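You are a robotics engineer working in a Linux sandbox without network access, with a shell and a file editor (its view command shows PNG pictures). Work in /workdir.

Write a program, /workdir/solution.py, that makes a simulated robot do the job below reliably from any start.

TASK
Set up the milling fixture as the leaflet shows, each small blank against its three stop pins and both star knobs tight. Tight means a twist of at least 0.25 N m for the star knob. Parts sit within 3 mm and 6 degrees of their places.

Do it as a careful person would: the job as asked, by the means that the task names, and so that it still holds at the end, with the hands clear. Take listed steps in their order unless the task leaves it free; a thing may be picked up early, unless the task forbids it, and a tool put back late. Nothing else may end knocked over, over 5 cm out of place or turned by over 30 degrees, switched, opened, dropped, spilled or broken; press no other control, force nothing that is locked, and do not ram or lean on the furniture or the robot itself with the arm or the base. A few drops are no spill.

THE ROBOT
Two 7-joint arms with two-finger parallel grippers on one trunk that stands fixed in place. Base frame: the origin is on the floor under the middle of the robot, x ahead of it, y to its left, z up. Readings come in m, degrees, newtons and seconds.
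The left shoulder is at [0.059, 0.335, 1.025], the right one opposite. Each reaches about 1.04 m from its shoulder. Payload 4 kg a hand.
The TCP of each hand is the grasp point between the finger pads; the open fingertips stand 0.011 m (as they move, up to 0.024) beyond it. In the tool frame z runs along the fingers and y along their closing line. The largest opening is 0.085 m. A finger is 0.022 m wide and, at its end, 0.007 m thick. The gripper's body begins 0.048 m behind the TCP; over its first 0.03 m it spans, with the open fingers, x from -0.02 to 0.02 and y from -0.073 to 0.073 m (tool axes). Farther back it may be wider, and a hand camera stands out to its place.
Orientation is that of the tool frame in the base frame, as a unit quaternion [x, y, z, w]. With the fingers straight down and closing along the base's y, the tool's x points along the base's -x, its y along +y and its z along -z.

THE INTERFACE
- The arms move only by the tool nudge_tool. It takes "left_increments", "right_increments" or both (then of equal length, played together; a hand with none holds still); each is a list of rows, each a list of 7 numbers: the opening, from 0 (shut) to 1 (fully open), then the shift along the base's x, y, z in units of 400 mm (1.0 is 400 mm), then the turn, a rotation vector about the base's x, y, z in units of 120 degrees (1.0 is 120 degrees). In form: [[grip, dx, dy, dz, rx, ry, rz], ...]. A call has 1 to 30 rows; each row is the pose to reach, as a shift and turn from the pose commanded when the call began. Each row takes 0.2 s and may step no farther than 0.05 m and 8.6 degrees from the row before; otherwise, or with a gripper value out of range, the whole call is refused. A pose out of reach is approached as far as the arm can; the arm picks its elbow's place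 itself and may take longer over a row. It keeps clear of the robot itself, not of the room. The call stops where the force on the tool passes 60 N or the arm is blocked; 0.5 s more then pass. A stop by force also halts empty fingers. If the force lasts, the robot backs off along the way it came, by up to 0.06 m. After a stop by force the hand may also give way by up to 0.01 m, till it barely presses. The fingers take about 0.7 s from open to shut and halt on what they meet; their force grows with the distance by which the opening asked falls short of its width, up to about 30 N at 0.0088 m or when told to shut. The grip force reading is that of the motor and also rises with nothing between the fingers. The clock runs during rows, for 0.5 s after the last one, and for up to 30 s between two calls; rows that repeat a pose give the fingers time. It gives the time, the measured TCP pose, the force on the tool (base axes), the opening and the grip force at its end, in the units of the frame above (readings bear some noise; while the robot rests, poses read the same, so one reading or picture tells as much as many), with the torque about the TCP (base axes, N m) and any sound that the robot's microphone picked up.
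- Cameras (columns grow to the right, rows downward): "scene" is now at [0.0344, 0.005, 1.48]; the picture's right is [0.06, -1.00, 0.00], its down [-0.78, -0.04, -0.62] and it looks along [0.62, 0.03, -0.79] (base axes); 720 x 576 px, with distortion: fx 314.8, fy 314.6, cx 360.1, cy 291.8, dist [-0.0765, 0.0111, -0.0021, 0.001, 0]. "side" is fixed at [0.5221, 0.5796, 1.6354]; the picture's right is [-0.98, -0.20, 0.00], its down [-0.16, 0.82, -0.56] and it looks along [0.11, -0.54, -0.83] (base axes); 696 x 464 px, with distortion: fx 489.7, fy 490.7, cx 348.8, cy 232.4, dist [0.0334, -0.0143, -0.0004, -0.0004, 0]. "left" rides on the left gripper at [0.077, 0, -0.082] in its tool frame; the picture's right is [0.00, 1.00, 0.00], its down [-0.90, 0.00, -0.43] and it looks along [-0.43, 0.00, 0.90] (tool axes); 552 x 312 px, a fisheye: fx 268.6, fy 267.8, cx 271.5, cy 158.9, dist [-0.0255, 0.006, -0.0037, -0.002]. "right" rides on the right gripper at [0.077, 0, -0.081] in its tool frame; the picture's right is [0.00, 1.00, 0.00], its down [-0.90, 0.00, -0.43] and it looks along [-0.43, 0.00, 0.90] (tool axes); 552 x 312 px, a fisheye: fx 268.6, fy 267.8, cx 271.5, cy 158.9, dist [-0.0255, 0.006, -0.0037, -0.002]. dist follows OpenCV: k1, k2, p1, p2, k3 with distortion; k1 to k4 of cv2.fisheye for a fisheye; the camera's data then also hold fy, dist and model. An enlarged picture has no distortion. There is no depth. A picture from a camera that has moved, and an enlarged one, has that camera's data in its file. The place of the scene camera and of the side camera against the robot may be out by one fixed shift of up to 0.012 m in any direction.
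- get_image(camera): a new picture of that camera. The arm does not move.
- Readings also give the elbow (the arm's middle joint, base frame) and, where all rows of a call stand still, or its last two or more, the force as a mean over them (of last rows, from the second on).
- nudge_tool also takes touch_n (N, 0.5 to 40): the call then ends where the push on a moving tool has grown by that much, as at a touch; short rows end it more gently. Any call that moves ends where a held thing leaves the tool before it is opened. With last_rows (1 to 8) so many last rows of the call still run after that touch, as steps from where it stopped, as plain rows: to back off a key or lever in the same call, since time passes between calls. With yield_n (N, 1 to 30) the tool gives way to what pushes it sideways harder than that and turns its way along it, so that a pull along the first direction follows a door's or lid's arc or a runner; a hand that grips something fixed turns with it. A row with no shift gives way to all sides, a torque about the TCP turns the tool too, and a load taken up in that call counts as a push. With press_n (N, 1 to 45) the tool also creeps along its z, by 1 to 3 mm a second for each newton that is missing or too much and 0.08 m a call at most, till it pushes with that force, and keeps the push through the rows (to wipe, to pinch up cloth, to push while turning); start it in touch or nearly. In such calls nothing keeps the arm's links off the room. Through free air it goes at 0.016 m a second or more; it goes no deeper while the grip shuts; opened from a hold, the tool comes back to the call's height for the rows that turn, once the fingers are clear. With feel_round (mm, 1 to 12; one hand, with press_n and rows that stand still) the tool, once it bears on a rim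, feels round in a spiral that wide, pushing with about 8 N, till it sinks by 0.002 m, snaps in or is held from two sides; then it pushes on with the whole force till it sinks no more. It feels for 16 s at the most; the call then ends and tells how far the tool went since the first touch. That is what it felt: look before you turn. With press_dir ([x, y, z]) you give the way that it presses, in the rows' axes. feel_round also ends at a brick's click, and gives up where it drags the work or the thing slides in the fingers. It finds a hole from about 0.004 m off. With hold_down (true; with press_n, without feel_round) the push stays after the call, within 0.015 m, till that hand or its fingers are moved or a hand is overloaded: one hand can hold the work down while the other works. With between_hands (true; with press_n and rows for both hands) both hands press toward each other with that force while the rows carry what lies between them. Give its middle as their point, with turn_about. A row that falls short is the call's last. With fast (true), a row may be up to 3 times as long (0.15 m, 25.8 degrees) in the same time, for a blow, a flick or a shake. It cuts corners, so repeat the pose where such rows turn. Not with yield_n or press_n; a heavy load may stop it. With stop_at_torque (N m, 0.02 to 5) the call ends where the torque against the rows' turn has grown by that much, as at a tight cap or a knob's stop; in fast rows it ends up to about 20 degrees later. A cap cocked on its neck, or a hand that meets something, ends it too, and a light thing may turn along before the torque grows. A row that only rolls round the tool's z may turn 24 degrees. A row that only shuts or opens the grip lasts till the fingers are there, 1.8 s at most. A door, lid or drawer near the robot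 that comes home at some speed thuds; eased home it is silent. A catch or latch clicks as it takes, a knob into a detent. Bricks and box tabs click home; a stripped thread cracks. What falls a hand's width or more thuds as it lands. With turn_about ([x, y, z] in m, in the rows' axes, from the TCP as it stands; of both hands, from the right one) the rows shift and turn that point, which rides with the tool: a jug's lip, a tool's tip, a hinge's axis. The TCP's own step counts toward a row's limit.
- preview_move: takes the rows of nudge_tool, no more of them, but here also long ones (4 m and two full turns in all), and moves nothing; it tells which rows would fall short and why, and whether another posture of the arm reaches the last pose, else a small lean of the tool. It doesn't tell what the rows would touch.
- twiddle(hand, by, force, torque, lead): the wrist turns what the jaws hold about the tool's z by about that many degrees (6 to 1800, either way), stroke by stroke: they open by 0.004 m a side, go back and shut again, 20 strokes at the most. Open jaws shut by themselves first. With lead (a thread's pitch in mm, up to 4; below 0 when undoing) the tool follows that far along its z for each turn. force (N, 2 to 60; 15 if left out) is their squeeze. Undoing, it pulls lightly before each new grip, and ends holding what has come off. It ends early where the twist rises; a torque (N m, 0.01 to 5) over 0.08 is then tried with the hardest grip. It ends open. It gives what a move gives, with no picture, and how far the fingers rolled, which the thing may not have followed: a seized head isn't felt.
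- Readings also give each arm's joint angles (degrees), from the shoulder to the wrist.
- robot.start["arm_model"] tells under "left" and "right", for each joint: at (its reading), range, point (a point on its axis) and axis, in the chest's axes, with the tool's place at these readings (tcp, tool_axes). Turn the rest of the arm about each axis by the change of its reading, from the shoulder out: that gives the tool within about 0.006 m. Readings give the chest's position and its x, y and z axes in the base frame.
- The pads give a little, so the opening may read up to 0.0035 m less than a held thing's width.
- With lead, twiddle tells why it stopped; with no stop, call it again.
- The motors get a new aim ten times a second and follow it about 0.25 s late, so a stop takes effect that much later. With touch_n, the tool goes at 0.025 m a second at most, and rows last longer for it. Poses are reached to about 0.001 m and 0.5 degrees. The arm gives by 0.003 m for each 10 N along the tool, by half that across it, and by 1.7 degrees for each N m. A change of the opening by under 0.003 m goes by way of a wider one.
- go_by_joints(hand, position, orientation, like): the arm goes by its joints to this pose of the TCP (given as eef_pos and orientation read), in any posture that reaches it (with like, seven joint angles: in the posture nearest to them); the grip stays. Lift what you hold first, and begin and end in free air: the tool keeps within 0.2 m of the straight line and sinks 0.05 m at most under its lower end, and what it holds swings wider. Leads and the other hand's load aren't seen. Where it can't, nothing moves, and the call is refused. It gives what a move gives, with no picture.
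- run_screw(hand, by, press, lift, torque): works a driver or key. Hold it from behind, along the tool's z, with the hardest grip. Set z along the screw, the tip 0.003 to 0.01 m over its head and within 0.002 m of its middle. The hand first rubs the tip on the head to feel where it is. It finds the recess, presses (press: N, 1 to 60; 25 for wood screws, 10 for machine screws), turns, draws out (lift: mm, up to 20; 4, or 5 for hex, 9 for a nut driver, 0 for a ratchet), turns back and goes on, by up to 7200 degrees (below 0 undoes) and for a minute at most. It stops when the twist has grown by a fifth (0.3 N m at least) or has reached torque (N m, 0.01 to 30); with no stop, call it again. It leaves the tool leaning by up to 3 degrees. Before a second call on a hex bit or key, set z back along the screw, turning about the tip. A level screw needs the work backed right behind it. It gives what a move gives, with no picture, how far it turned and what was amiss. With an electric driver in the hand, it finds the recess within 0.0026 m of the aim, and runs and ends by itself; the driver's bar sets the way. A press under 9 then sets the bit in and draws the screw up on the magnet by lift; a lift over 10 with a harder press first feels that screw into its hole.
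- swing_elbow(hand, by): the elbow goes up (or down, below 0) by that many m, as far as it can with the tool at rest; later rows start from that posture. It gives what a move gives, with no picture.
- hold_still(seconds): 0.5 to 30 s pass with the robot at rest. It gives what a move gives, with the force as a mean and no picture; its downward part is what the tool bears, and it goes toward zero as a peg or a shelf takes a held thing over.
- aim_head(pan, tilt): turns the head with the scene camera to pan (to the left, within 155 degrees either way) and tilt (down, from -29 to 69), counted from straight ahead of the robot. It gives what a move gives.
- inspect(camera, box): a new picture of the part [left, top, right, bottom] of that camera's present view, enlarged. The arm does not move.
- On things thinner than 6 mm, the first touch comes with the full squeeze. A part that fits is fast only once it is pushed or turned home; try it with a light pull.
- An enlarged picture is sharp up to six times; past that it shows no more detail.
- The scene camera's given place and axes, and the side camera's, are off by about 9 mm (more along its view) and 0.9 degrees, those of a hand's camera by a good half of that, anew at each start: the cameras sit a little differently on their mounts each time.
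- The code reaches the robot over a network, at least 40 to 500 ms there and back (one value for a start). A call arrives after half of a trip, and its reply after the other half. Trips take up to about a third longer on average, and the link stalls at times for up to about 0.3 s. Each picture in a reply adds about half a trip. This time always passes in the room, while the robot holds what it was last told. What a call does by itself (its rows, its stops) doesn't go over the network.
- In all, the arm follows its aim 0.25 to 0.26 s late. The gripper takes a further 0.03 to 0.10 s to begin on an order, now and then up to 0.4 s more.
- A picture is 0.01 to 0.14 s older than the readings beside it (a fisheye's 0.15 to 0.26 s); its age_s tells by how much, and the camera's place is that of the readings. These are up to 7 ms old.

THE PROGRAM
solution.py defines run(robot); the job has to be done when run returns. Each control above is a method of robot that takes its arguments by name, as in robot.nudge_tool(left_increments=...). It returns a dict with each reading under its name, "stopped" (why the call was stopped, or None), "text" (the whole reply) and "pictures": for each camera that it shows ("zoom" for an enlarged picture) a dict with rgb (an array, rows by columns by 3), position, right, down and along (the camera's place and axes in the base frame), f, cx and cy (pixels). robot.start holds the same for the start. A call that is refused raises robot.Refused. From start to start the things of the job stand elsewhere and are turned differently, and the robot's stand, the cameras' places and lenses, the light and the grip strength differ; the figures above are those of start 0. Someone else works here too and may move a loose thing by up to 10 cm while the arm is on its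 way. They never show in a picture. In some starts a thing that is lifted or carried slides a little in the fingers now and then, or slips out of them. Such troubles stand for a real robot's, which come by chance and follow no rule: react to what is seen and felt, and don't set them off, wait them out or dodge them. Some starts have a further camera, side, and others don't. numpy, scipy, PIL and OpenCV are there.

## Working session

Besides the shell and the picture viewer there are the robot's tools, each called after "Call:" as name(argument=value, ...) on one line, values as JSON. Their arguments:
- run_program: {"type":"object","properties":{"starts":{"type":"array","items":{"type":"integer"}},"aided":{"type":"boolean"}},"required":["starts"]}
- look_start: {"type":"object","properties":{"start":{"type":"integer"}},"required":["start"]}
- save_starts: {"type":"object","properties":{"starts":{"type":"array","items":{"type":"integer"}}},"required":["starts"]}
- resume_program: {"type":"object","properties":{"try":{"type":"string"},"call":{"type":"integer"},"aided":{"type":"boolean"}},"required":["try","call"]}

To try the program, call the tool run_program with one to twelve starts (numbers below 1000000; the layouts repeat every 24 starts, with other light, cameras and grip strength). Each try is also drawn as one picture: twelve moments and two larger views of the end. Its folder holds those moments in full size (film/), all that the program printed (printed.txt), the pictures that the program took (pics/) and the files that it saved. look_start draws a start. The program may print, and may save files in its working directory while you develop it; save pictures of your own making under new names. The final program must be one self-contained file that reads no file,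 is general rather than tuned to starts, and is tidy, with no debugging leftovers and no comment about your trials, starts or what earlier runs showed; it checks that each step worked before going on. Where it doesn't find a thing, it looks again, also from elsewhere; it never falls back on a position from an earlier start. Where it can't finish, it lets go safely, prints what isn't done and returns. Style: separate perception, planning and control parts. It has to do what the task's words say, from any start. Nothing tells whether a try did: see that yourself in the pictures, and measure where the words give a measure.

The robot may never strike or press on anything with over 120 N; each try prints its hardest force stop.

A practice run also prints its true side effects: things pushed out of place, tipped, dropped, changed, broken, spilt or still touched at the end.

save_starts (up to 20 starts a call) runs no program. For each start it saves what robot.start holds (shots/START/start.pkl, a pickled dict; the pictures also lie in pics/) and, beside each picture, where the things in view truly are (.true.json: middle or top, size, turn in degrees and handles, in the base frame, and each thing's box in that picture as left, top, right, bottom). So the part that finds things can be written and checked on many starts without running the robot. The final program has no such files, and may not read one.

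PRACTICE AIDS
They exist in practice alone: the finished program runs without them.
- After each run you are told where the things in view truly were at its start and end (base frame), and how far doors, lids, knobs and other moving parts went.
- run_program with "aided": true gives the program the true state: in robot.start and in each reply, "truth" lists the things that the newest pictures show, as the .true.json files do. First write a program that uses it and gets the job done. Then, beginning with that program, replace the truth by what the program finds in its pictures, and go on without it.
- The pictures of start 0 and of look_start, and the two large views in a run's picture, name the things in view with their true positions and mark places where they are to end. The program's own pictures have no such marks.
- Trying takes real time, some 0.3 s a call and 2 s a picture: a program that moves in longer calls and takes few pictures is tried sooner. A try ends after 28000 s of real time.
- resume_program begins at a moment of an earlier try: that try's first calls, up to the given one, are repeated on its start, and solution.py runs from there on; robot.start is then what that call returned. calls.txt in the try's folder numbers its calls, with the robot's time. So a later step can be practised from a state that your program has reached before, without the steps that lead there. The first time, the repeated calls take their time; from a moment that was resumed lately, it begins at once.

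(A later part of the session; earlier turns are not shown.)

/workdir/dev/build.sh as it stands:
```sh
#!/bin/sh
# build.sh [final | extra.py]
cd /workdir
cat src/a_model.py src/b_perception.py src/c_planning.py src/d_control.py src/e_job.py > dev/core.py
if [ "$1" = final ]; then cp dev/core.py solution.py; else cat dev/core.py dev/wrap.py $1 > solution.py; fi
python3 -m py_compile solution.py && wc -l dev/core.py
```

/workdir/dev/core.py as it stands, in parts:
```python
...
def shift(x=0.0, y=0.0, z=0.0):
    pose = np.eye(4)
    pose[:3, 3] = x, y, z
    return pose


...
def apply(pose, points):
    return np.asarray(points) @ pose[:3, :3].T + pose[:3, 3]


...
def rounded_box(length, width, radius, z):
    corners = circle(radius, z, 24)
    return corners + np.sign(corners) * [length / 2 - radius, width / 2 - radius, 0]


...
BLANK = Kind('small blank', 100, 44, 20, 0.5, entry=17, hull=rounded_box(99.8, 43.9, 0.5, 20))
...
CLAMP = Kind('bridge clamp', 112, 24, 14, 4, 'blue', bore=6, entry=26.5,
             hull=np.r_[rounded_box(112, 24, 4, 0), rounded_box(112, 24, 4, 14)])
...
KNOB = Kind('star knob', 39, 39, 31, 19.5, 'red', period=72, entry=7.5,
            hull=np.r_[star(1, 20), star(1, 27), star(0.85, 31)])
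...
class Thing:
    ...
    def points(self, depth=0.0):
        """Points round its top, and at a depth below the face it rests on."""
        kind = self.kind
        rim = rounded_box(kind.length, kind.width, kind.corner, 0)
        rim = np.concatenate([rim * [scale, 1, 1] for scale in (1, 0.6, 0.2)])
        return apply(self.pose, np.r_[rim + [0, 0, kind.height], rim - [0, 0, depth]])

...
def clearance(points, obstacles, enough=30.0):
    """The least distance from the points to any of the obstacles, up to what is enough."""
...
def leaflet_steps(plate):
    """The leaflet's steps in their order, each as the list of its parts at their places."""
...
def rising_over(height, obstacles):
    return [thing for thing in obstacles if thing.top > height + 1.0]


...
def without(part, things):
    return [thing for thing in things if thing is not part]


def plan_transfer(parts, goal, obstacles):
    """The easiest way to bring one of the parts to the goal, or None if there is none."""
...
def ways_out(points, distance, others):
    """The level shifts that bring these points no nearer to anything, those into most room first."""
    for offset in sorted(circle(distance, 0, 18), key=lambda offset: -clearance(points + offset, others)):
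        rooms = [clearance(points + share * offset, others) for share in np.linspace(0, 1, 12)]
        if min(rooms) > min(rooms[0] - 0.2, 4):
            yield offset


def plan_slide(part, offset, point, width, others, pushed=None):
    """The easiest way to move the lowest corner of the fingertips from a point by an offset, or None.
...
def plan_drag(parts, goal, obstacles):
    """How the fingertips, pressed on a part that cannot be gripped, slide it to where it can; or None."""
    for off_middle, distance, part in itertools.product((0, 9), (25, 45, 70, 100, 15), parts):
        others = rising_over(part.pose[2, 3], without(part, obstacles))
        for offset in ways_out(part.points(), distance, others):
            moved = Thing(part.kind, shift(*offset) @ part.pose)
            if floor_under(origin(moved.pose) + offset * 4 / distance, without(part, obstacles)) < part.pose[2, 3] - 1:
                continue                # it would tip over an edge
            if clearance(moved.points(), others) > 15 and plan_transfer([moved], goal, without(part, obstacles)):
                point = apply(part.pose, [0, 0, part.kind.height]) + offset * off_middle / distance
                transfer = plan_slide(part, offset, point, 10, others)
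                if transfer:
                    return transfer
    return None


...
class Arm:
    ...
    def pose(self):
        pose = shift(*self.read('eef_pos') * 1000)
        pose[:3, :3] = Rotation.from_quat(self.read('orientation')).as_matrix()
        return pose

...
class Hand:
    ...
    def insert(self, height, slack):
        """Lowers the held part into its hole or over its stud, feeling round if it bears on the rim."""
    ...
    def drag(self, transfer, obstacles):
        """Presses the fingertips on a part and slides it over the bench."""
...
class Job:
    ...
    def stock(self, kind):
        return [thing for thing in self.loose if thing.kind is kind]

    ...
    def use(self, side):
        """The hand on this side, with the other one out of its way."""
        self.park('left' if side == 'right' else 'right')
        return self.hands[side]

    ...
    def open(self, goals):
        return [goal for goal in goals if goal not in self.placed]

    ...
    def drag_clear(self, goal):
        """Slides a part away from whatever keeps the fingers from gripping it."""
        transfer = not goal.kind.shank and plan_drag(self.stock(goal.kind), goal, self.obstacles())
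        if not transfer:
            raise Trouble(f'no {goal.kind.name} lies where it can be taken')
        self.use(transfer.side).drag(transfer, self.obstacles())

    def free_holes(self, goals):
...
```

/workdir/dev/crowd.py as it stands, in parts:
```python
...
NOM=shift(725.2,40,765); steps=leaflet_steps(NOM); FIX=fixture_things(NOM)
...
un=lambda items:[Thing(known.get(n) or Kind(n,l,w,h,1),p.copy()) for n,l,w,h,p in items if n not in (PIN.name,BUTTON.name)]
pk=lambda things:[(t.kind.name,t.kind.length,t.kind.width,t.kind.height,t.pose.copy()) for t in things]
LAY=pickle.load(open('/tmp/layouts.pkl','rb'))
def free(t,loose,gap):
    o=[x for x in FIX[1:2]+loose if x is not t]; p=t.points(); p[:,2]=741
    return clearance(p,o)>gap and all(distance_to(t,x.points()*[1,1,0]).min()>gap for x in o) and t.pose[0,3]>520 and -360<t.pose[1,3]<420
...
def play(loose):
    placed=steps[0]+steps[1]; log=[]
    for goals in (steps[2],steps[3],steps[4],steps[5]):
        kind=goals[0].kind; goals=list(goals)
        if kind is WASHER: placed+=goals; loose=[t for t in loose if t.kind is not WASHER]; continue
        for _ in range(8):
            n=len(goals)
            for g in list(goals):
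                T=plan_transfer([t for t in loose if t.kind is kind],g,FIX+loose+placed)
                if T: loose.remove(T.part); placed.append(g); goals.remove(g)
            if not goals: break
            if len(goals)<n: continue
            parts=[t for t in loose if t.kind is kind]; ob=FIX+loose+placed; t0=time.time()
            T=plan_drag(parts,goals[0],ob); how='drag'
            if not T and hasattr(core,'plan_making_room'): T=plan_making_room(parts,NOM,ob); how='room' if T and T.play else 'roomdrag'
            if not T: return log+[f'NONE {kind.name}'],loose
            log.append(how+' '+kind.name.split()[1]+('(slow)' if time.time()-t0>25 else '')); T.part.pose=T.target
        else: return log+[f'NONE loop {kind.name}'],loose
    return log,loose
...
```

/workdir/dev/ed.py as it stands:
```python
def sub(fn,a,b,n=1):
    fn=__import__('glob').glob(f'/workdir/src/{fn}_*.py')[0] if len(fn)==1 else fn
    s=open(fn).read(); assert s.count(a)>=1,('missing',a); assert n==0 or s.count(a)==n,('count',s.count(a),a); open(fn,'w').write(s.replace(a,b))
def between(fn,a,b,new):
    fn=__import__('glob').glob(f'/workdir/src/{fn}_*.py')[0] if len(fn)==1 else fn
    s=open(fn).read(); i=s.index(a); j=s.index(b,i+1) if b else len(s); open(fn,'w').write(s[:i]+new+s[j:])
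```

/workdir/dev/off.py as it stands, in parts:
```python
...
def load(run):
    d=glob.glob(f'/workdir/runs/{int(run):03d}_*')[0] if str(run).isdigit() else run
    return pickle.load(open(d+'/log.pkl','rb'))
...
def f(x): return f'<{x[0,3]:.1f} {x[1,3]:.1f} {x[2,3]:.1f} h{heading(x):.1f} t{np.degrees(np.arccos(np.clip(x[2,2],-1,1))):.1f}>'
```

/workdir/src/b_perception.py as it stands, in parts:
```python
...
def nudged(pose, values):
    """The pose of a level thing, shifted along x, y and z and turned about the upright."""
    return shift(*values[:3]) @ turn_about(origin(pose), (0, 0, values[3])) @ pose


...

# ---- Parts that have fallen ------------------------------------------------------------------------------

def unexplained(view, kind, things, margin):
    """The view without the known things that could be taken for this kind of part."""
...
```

View /workdir/runs/051_start20/film.png

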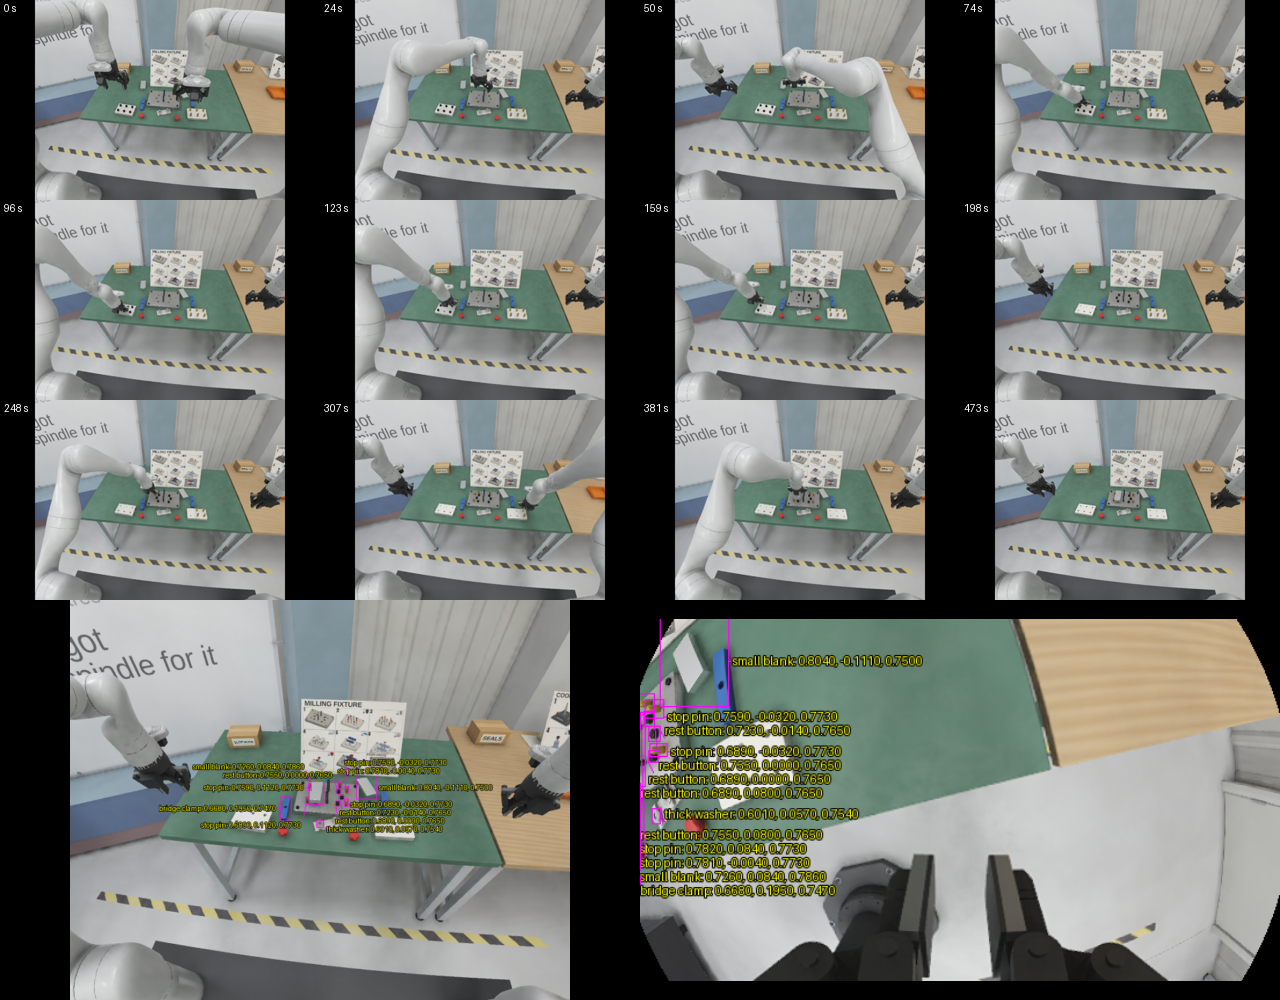

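```bash
cd /workdir/dev; ./build.sh; cat > /tmp/l20.py <<'E'
import sys; sys.path.insert(0,'/workdir/dev')
from crowd import *
loose=un(LAY[20])
for t in loose: print(t.kind.name, t.kind.length,t.kind.width,t.kind.height, f(t.pose))
placed=steps[0]+steps[1]+[steps[2][0]]
b=[t for t in loose if t.kind is BLANK and t.pose[1,3]<0][0]
loose=[t for t in loose if t.kind is not BLANK or t is b]
ob=FIX+loose+placed
others=rising_over(b.pose[2,3],without(b,ob))
print('room0',clearance(b.points(),others))
for d in (10,15,25,45,70,100):
    for off in ways_out(b.points(),d,others):
        m=Thing(BLANK,shift(*off)@b.pose)
        T=plan_transfer([m],steps[2][1],without(b,ob))
        S=plan_slide(b,off,apply(b.pose,[0,0,20]),10,others)
        print(d,off,'room',round(clearance(m.points(),others),1),T and round(T.cost,1),S and round(S.cost,1))
E
python3 /tmp/l20.py
```

```text
1923 dev/core.py
rack 136 86 18.3 <599.8 310.5 740.0 h85.0 t0.0>
rack 136 86 18.3 <609.4 -204.1 740.0 h91.3 t0.0>
star knob 39 39 31 <550.5 179.2 740.0 h37.5 t0.0>
star knob 39 39 31 <555.9 -64.7 740.0 h-25.0 t0.0>
bridge clamp 112 24 14 <731.0 -180.4 740.0 h0.4 t0.0>
bridge clamp 112 24 14 <669.6 195.9 740.0 h2.0 t0.0>
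small blank 100 44 20 <881.7 233.1 740.0 h8.7 t0.0>
small blank 100 44 20 <804.9 -111.1 740.0 h23.5 t0.0>
washer tray 100 40 4 <609.9 29.2 740.0 h108.3 t0.0>
rib of the washer tray 14 40 12 <619.0 1.7 740.0 h108.3 t0.0>
thick washer 26 26 5 <619.0 1.7 752.0 h108.3 t0.0>
rib of the washer tray 14 40 12 <600.8 56.8 740.0 h108.3 t0.0>
thick washer 26 26 5 <600.8 56.8 752.0 h108.3 t0.0>
backdrop 208.0 30.0 120 <1000.2 -264.0 740.0 h0.0 t0.0>
backdrop 212.0 42.0 120 <998.2 -230.0 740.0 h0.0 t0.0>
backdrop 212.0 42.0 120 <998.2 -190.0 740.0 h0.0 t0.0>
backdrop 214.0 42.0 120 <997.2 -150.0 740.0 h0.0 t0.0>
backdrop 214.0 42.0 120 <997.2 -110.0 740.0 h0.0 t0.0>
backdrop 214.0 42.0 120 <997.2 -70.0 740.0 h0.0 t0.0>
backdrop 216.0 42.0 120 <996.2 -30.0 740.0 h0.0 t0.0>
backdrop 216.0 42.0 120 <996.2 10.0 740.0 h0.0 t0.0>
backdrop 200.0 42.0 120 <1004.2 50.0 740.0 h0.0 t0.0>
backdrop 220.0 42.0 120 <994.2 90.0 740.0 h0.0 t0.0>
backdrop 220.0 42.0 120 <994.2 130.0 740.0 h0.0 t0.0>
backdrop 220.0 42.0 120 <994.2 170.0 740.0 h0.0 t0.0>
backdrop 100.0 8.0 120 <1054.2 193.0 740.0 h0.0 t0.0>
room0 8.984217909837827
10 [ 9.85 -1.74  0.  ] room 15.3 None 1.1
10 [9.85 1.74 0.  ] room 13.1 None 1.1
10 [ 8.66 -5.    0.  ] room 12.0 None 1.1
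10 [-8.66 -5.    0.  ] room 12.0 None 1.1
10 [8.66 5.   0.  ] room 9.8 None 1.1
10 [-6.43 -7.66  0.  ] room 9.5 None 1.1
10 [ 6.43 -7.66  0.  ] room 9.4 None 1.1
10 [-9.85 -1.74  0.  ] room 8.7 None 1.1
10 [-3.42 -9.4   0.  ] room 7.7 10.2 1.1
10 [ 3.42 -9.4   0.  ] room 7.7 10.2 1.1
10 [6.43 7.66 0.  ] room 7.2 None 1.1
10 [ -0. -10.   0.] room 7.1 9.4 1.1
10 [-9.85  1.74  0.  ] room 5.2 None 1.1
10 [3.42 9.4  0.  ] room 4.7 None 1.2
15 [14.77 -2.6   0.  ] room 14.4 None 1.1
15 [14.77  2.6   0.  ] room 12.8 None 1.1
15 [-12.99  -7.5    0.  ] room 9.7 None 1.1
15 [12.99 -7.5   0.  ] room 9.5 6.2 1.1
15 [12.99  7.5   0.  ] room 7.6 None 1.1
15 [-14.77  -2.6    0.  ] room 7.0 None 1.1
15 [ -9.64 -11.49   0.  ] room 5.7 5.7 1.1
15 [  9.64 -11.49   0.  ] room 5.6 3.2 1.1
15 [-14.77   2.6    0.  ] room 4.3 None 1.1
25 [21.65 12.5   0.  ] room 7.5 None 1.1
25 [ 21.65 -12.5    0.  ] room 6.8 1.6 1.1
25 [24.62  4.34  0.  ] room 6.2 6.6 1.1
25 [24.62 -4.34  0.  ] room 6.2 4.7 1.1
25 [-21.65 -12.5    0.  ] room 4.7 4.4 1.0
```

```bash
cd /workdir/dev; python3 - <<'E'
from ed import *
sub('c','''    for off_middle, distance, part in itertools.product((0, 9), (25, 45, 70, 100, 15), parts):
''','''    for room, off_middle, distance, part in itertools.product((15, 4), (0, 9), (25, 45, 70, 100, 15), parts):
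''')
sub('c','clearance(moved.points(), others) > 15 and','clearance(moved.points(), others) > room and')
E
./build.sh; nproc; time python3 crowd.py real
cat > crowd2.py <<'E'
"""crowd2.py seed n : a blank or clamp put anywhere near the plate with small gaps"""
import crowd; from crowd import *
def sample(rng):
    loose=un(LAY[rng.integers(24)]); mov=[t for t in loose if t.kind in (BLANK,CLAMP,KNOB)]
    for t,r in [(t,25) for t in mov]+[(t,100) for t in mov if rng.random()<0.6]:
        p0=t.pose
        for _ in range(400):
            a=rng.uniform(0,7); d=r*np.sqrt(rng.random()); t.pose=nudged(p0,(d*np.cos(a),d*np.sin(a),0,rng.uniform(-30,30)))
            if free(t,loose,4) and (r<50 or not free(t,loose,14)): break
        else: t.pose=p0
    return loose
C=Counter(); hard=[]; rng=np.random.default_rng(int(sys.argv[1]))
for i in range(int(sys.argv[2])):
    loose=sample(rng); c=pk(loose); log,left=play(loose); C.update(log or ['direct'])
    if any(not l.startswith('drag') for l in log): hard.append(c)
pickle.dump(hard,open(f'/tmp/hard{sys.argv[1]}.pkl','wb')); print(dict(C))
E
time (for s in 11 12 13 14; do timeout 500 python3 crowd2.py $s 60 & done; wait)
```

```text
1923 dev/core.py
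2
2 ['drag blank'] 
6 ['drag blank'] 
12 ['drag blank'] 
14 ['drag clamp'] 
15 ['drag blank', 'drag clamp'] 
20 ['drag blank', 'drag blank'] 
22 ['drag blank'] 
23 ['drag blank'] 
24 {'direct': 16, 'drag blank': 8, 'drag clamp': 2}
{'direct': 28, 'drag blank': 29, 'drag clamp': 8}
{'direct': 33, 'drag blank': 26, 'drag clamp': 8, 'NONE small blank': 2}
{'direct': 24, 'drag blank': 34, 'drag clamp': 7, 'NONE small blank': 2, 'NONE bridge clamp': 1}
{'direct': 32, 'drag blank': 25, 'drag clamp': 5, 'NONE small blank': 3}
real	0m11.788s
user	0m11.035s
sys	0m0.050s

real	1m39.264s
user	3m3.461s
sys	0m0.282s
```

```bash
cd /workdir/dev; cat > crowdpic.py <<'E'
from crowd import *
ims=[]
for a in sys.argv[1:]:
  for c in pickle.load(open(a,'rb')):
    log,left=play(un(c))
    if 'NONE' not in ''.join(log): print(log); continue
    im=np.full((560,800,3),255,'u1')
    for t in FIX[1:]+left:
        p=apply(t.pose,rounded_box(t.kind.length,t.kind.width,t.kind.corner,0))
        uv=np.c_[440-p[:,1],1040-p[:,0]].round().astype('i4')
        cv2.polylines(im,[uv],True,(255,0,0) if t.kind.name in log[-1] else (0,0,255) if t.kind in (CLAMP,KNOB,BLANK) else (0,0,0),2)
    cv2.putText(im,str(log),(5,550),0,0.6,(0,0,0)); ims.append(cv2.resize(im,None,fx=.55,fy=.55,interpolation=cv2.INTER_AREA))
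while len(ims)%3: ims.append(ims[0]*0)
cv2.imwrite('/tmp/crowd.png',np.vstack([np.hstack(ims[i:i+3]) for i in range(0,len(ims),3)])[...,::-1])
E
time python3 crowdpic.py /tmp/hard1[1-4].pkl
```

```text
real	0m41.471s
user	0m39.806s
sys	0m0.091s
```

View /tmp/crowd.png

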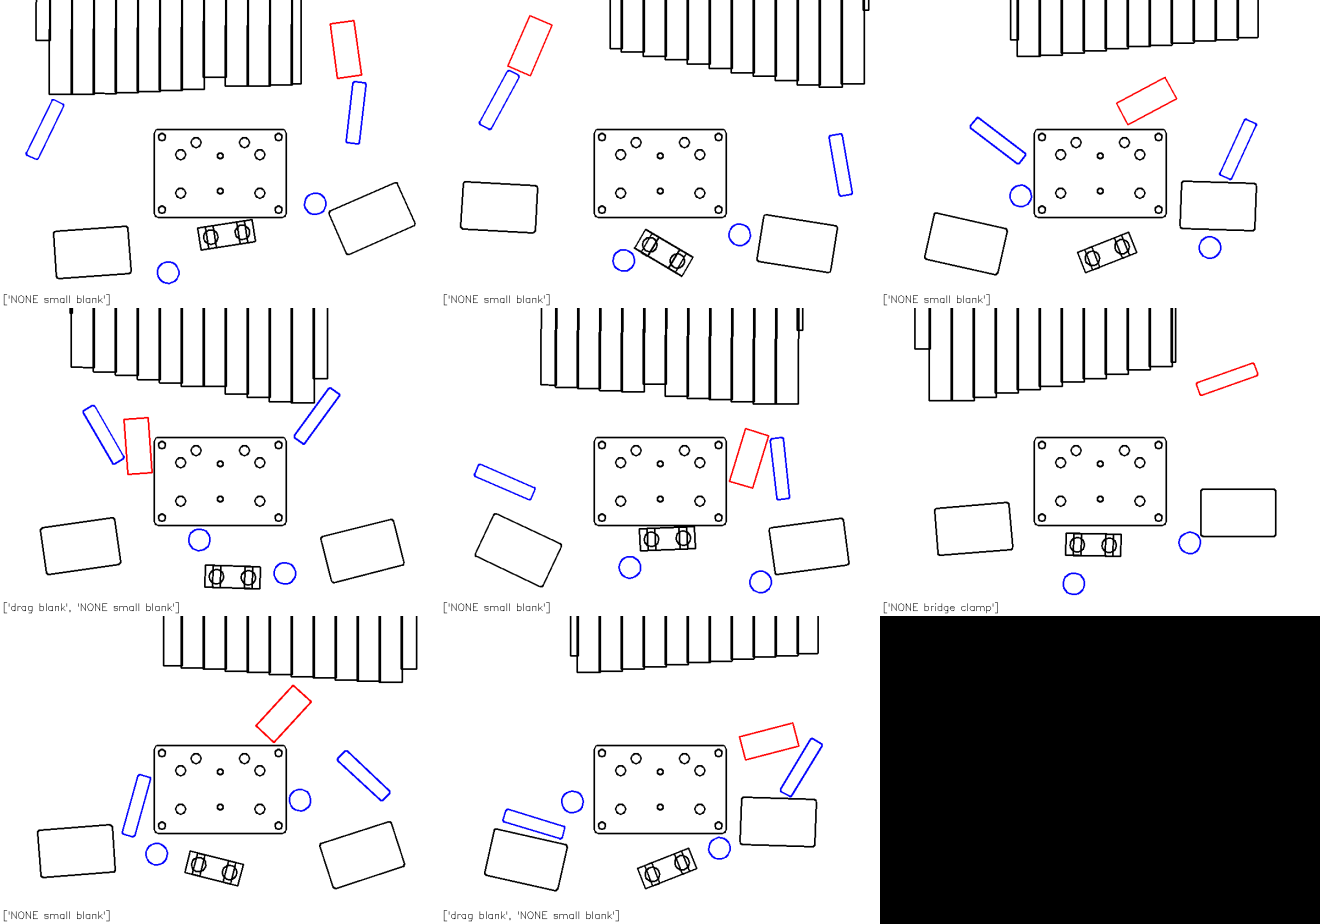

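```bash
cd /workdir/dev; python3 - <<'E'
from ed import *
sub('c','''

# ---- Parts that have fallen ---''','''

def plan_making_room(parts, loose, plate, obstacles):
    """How a blank or a clamp that hems in one of the parts is slid away from it; or None."""
    for goal in [step[0] for step in leaflet_steps(plate) if step[0].kind in (BLANK, CLAMP)]:
        neighbours = [thing for thing in loose
                      if thing.kind is goal.kind and clearance(thing.points(), without(thing, parts)) < 28]
        transfer = plan_drag(neighbours, goal, obstacles)
        if transfer:
            return transfer
    return None


# ---- Parts that have fallen ---''')
sub('e','''        """Slides a part away from whatever keeps the fingers from gripping it."""
        transfer = not goal.kind.shank and plan_drag(self.stock(goal.kind), goal, self.obstacles())
''','''        """Slides a part away from whatever keeps the fingers from gripping it, or that away from the part."""
        parts, obstacles = [] if goal.kind.shank else self.stock(goal.kind), self.obstacles()
        transfer = plan_drag(parts, goal, obstacles) or plan_making_room(parts, self.loose, self.plate, obstacles)
''')
sub('e','''        self.use(transfer.side).drag(transfer, self.obstacles())
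''','''        self.use(transfer.side).drag(transfer, obstacles)
''')
sub('crowd.py','plan_making_room(parts,NOM,ob)','plan_making_room(parts,loose,NOM,ob)')
E
./build.sh; time python3 crowdpic.py /tmp/hard1[1-4].pkl
```

```text
1935 dev/core.py
['roomdrag blank', 'drag blank']
['roomdrag blank', 'drag blank']
['drag blank', 'roomdrag blank', 'drag blank']
['roomdrag blank', 'drag blank']
real	0m59.361s
user	0m57.435s
sys	0m0.108s
```

```bash
cd /workdir/dev; python3 crowd.py real | tail -1; ./build.sh final; awk 'length>120' ../solution.py; cp ../solution.py /tmp/final_v2.py; md5sum ../solution.py; python3 -m pyflakes ../solution.py 2>&1 | head
```

```text
24 {'direct': 16, 'drag blank': 8, 'drag clamp': 2}
1935 dev/core.py
a66cd03be8980fe986a7c826e594e81f  ../solution.py
python3.13: No module named pyflakes
```

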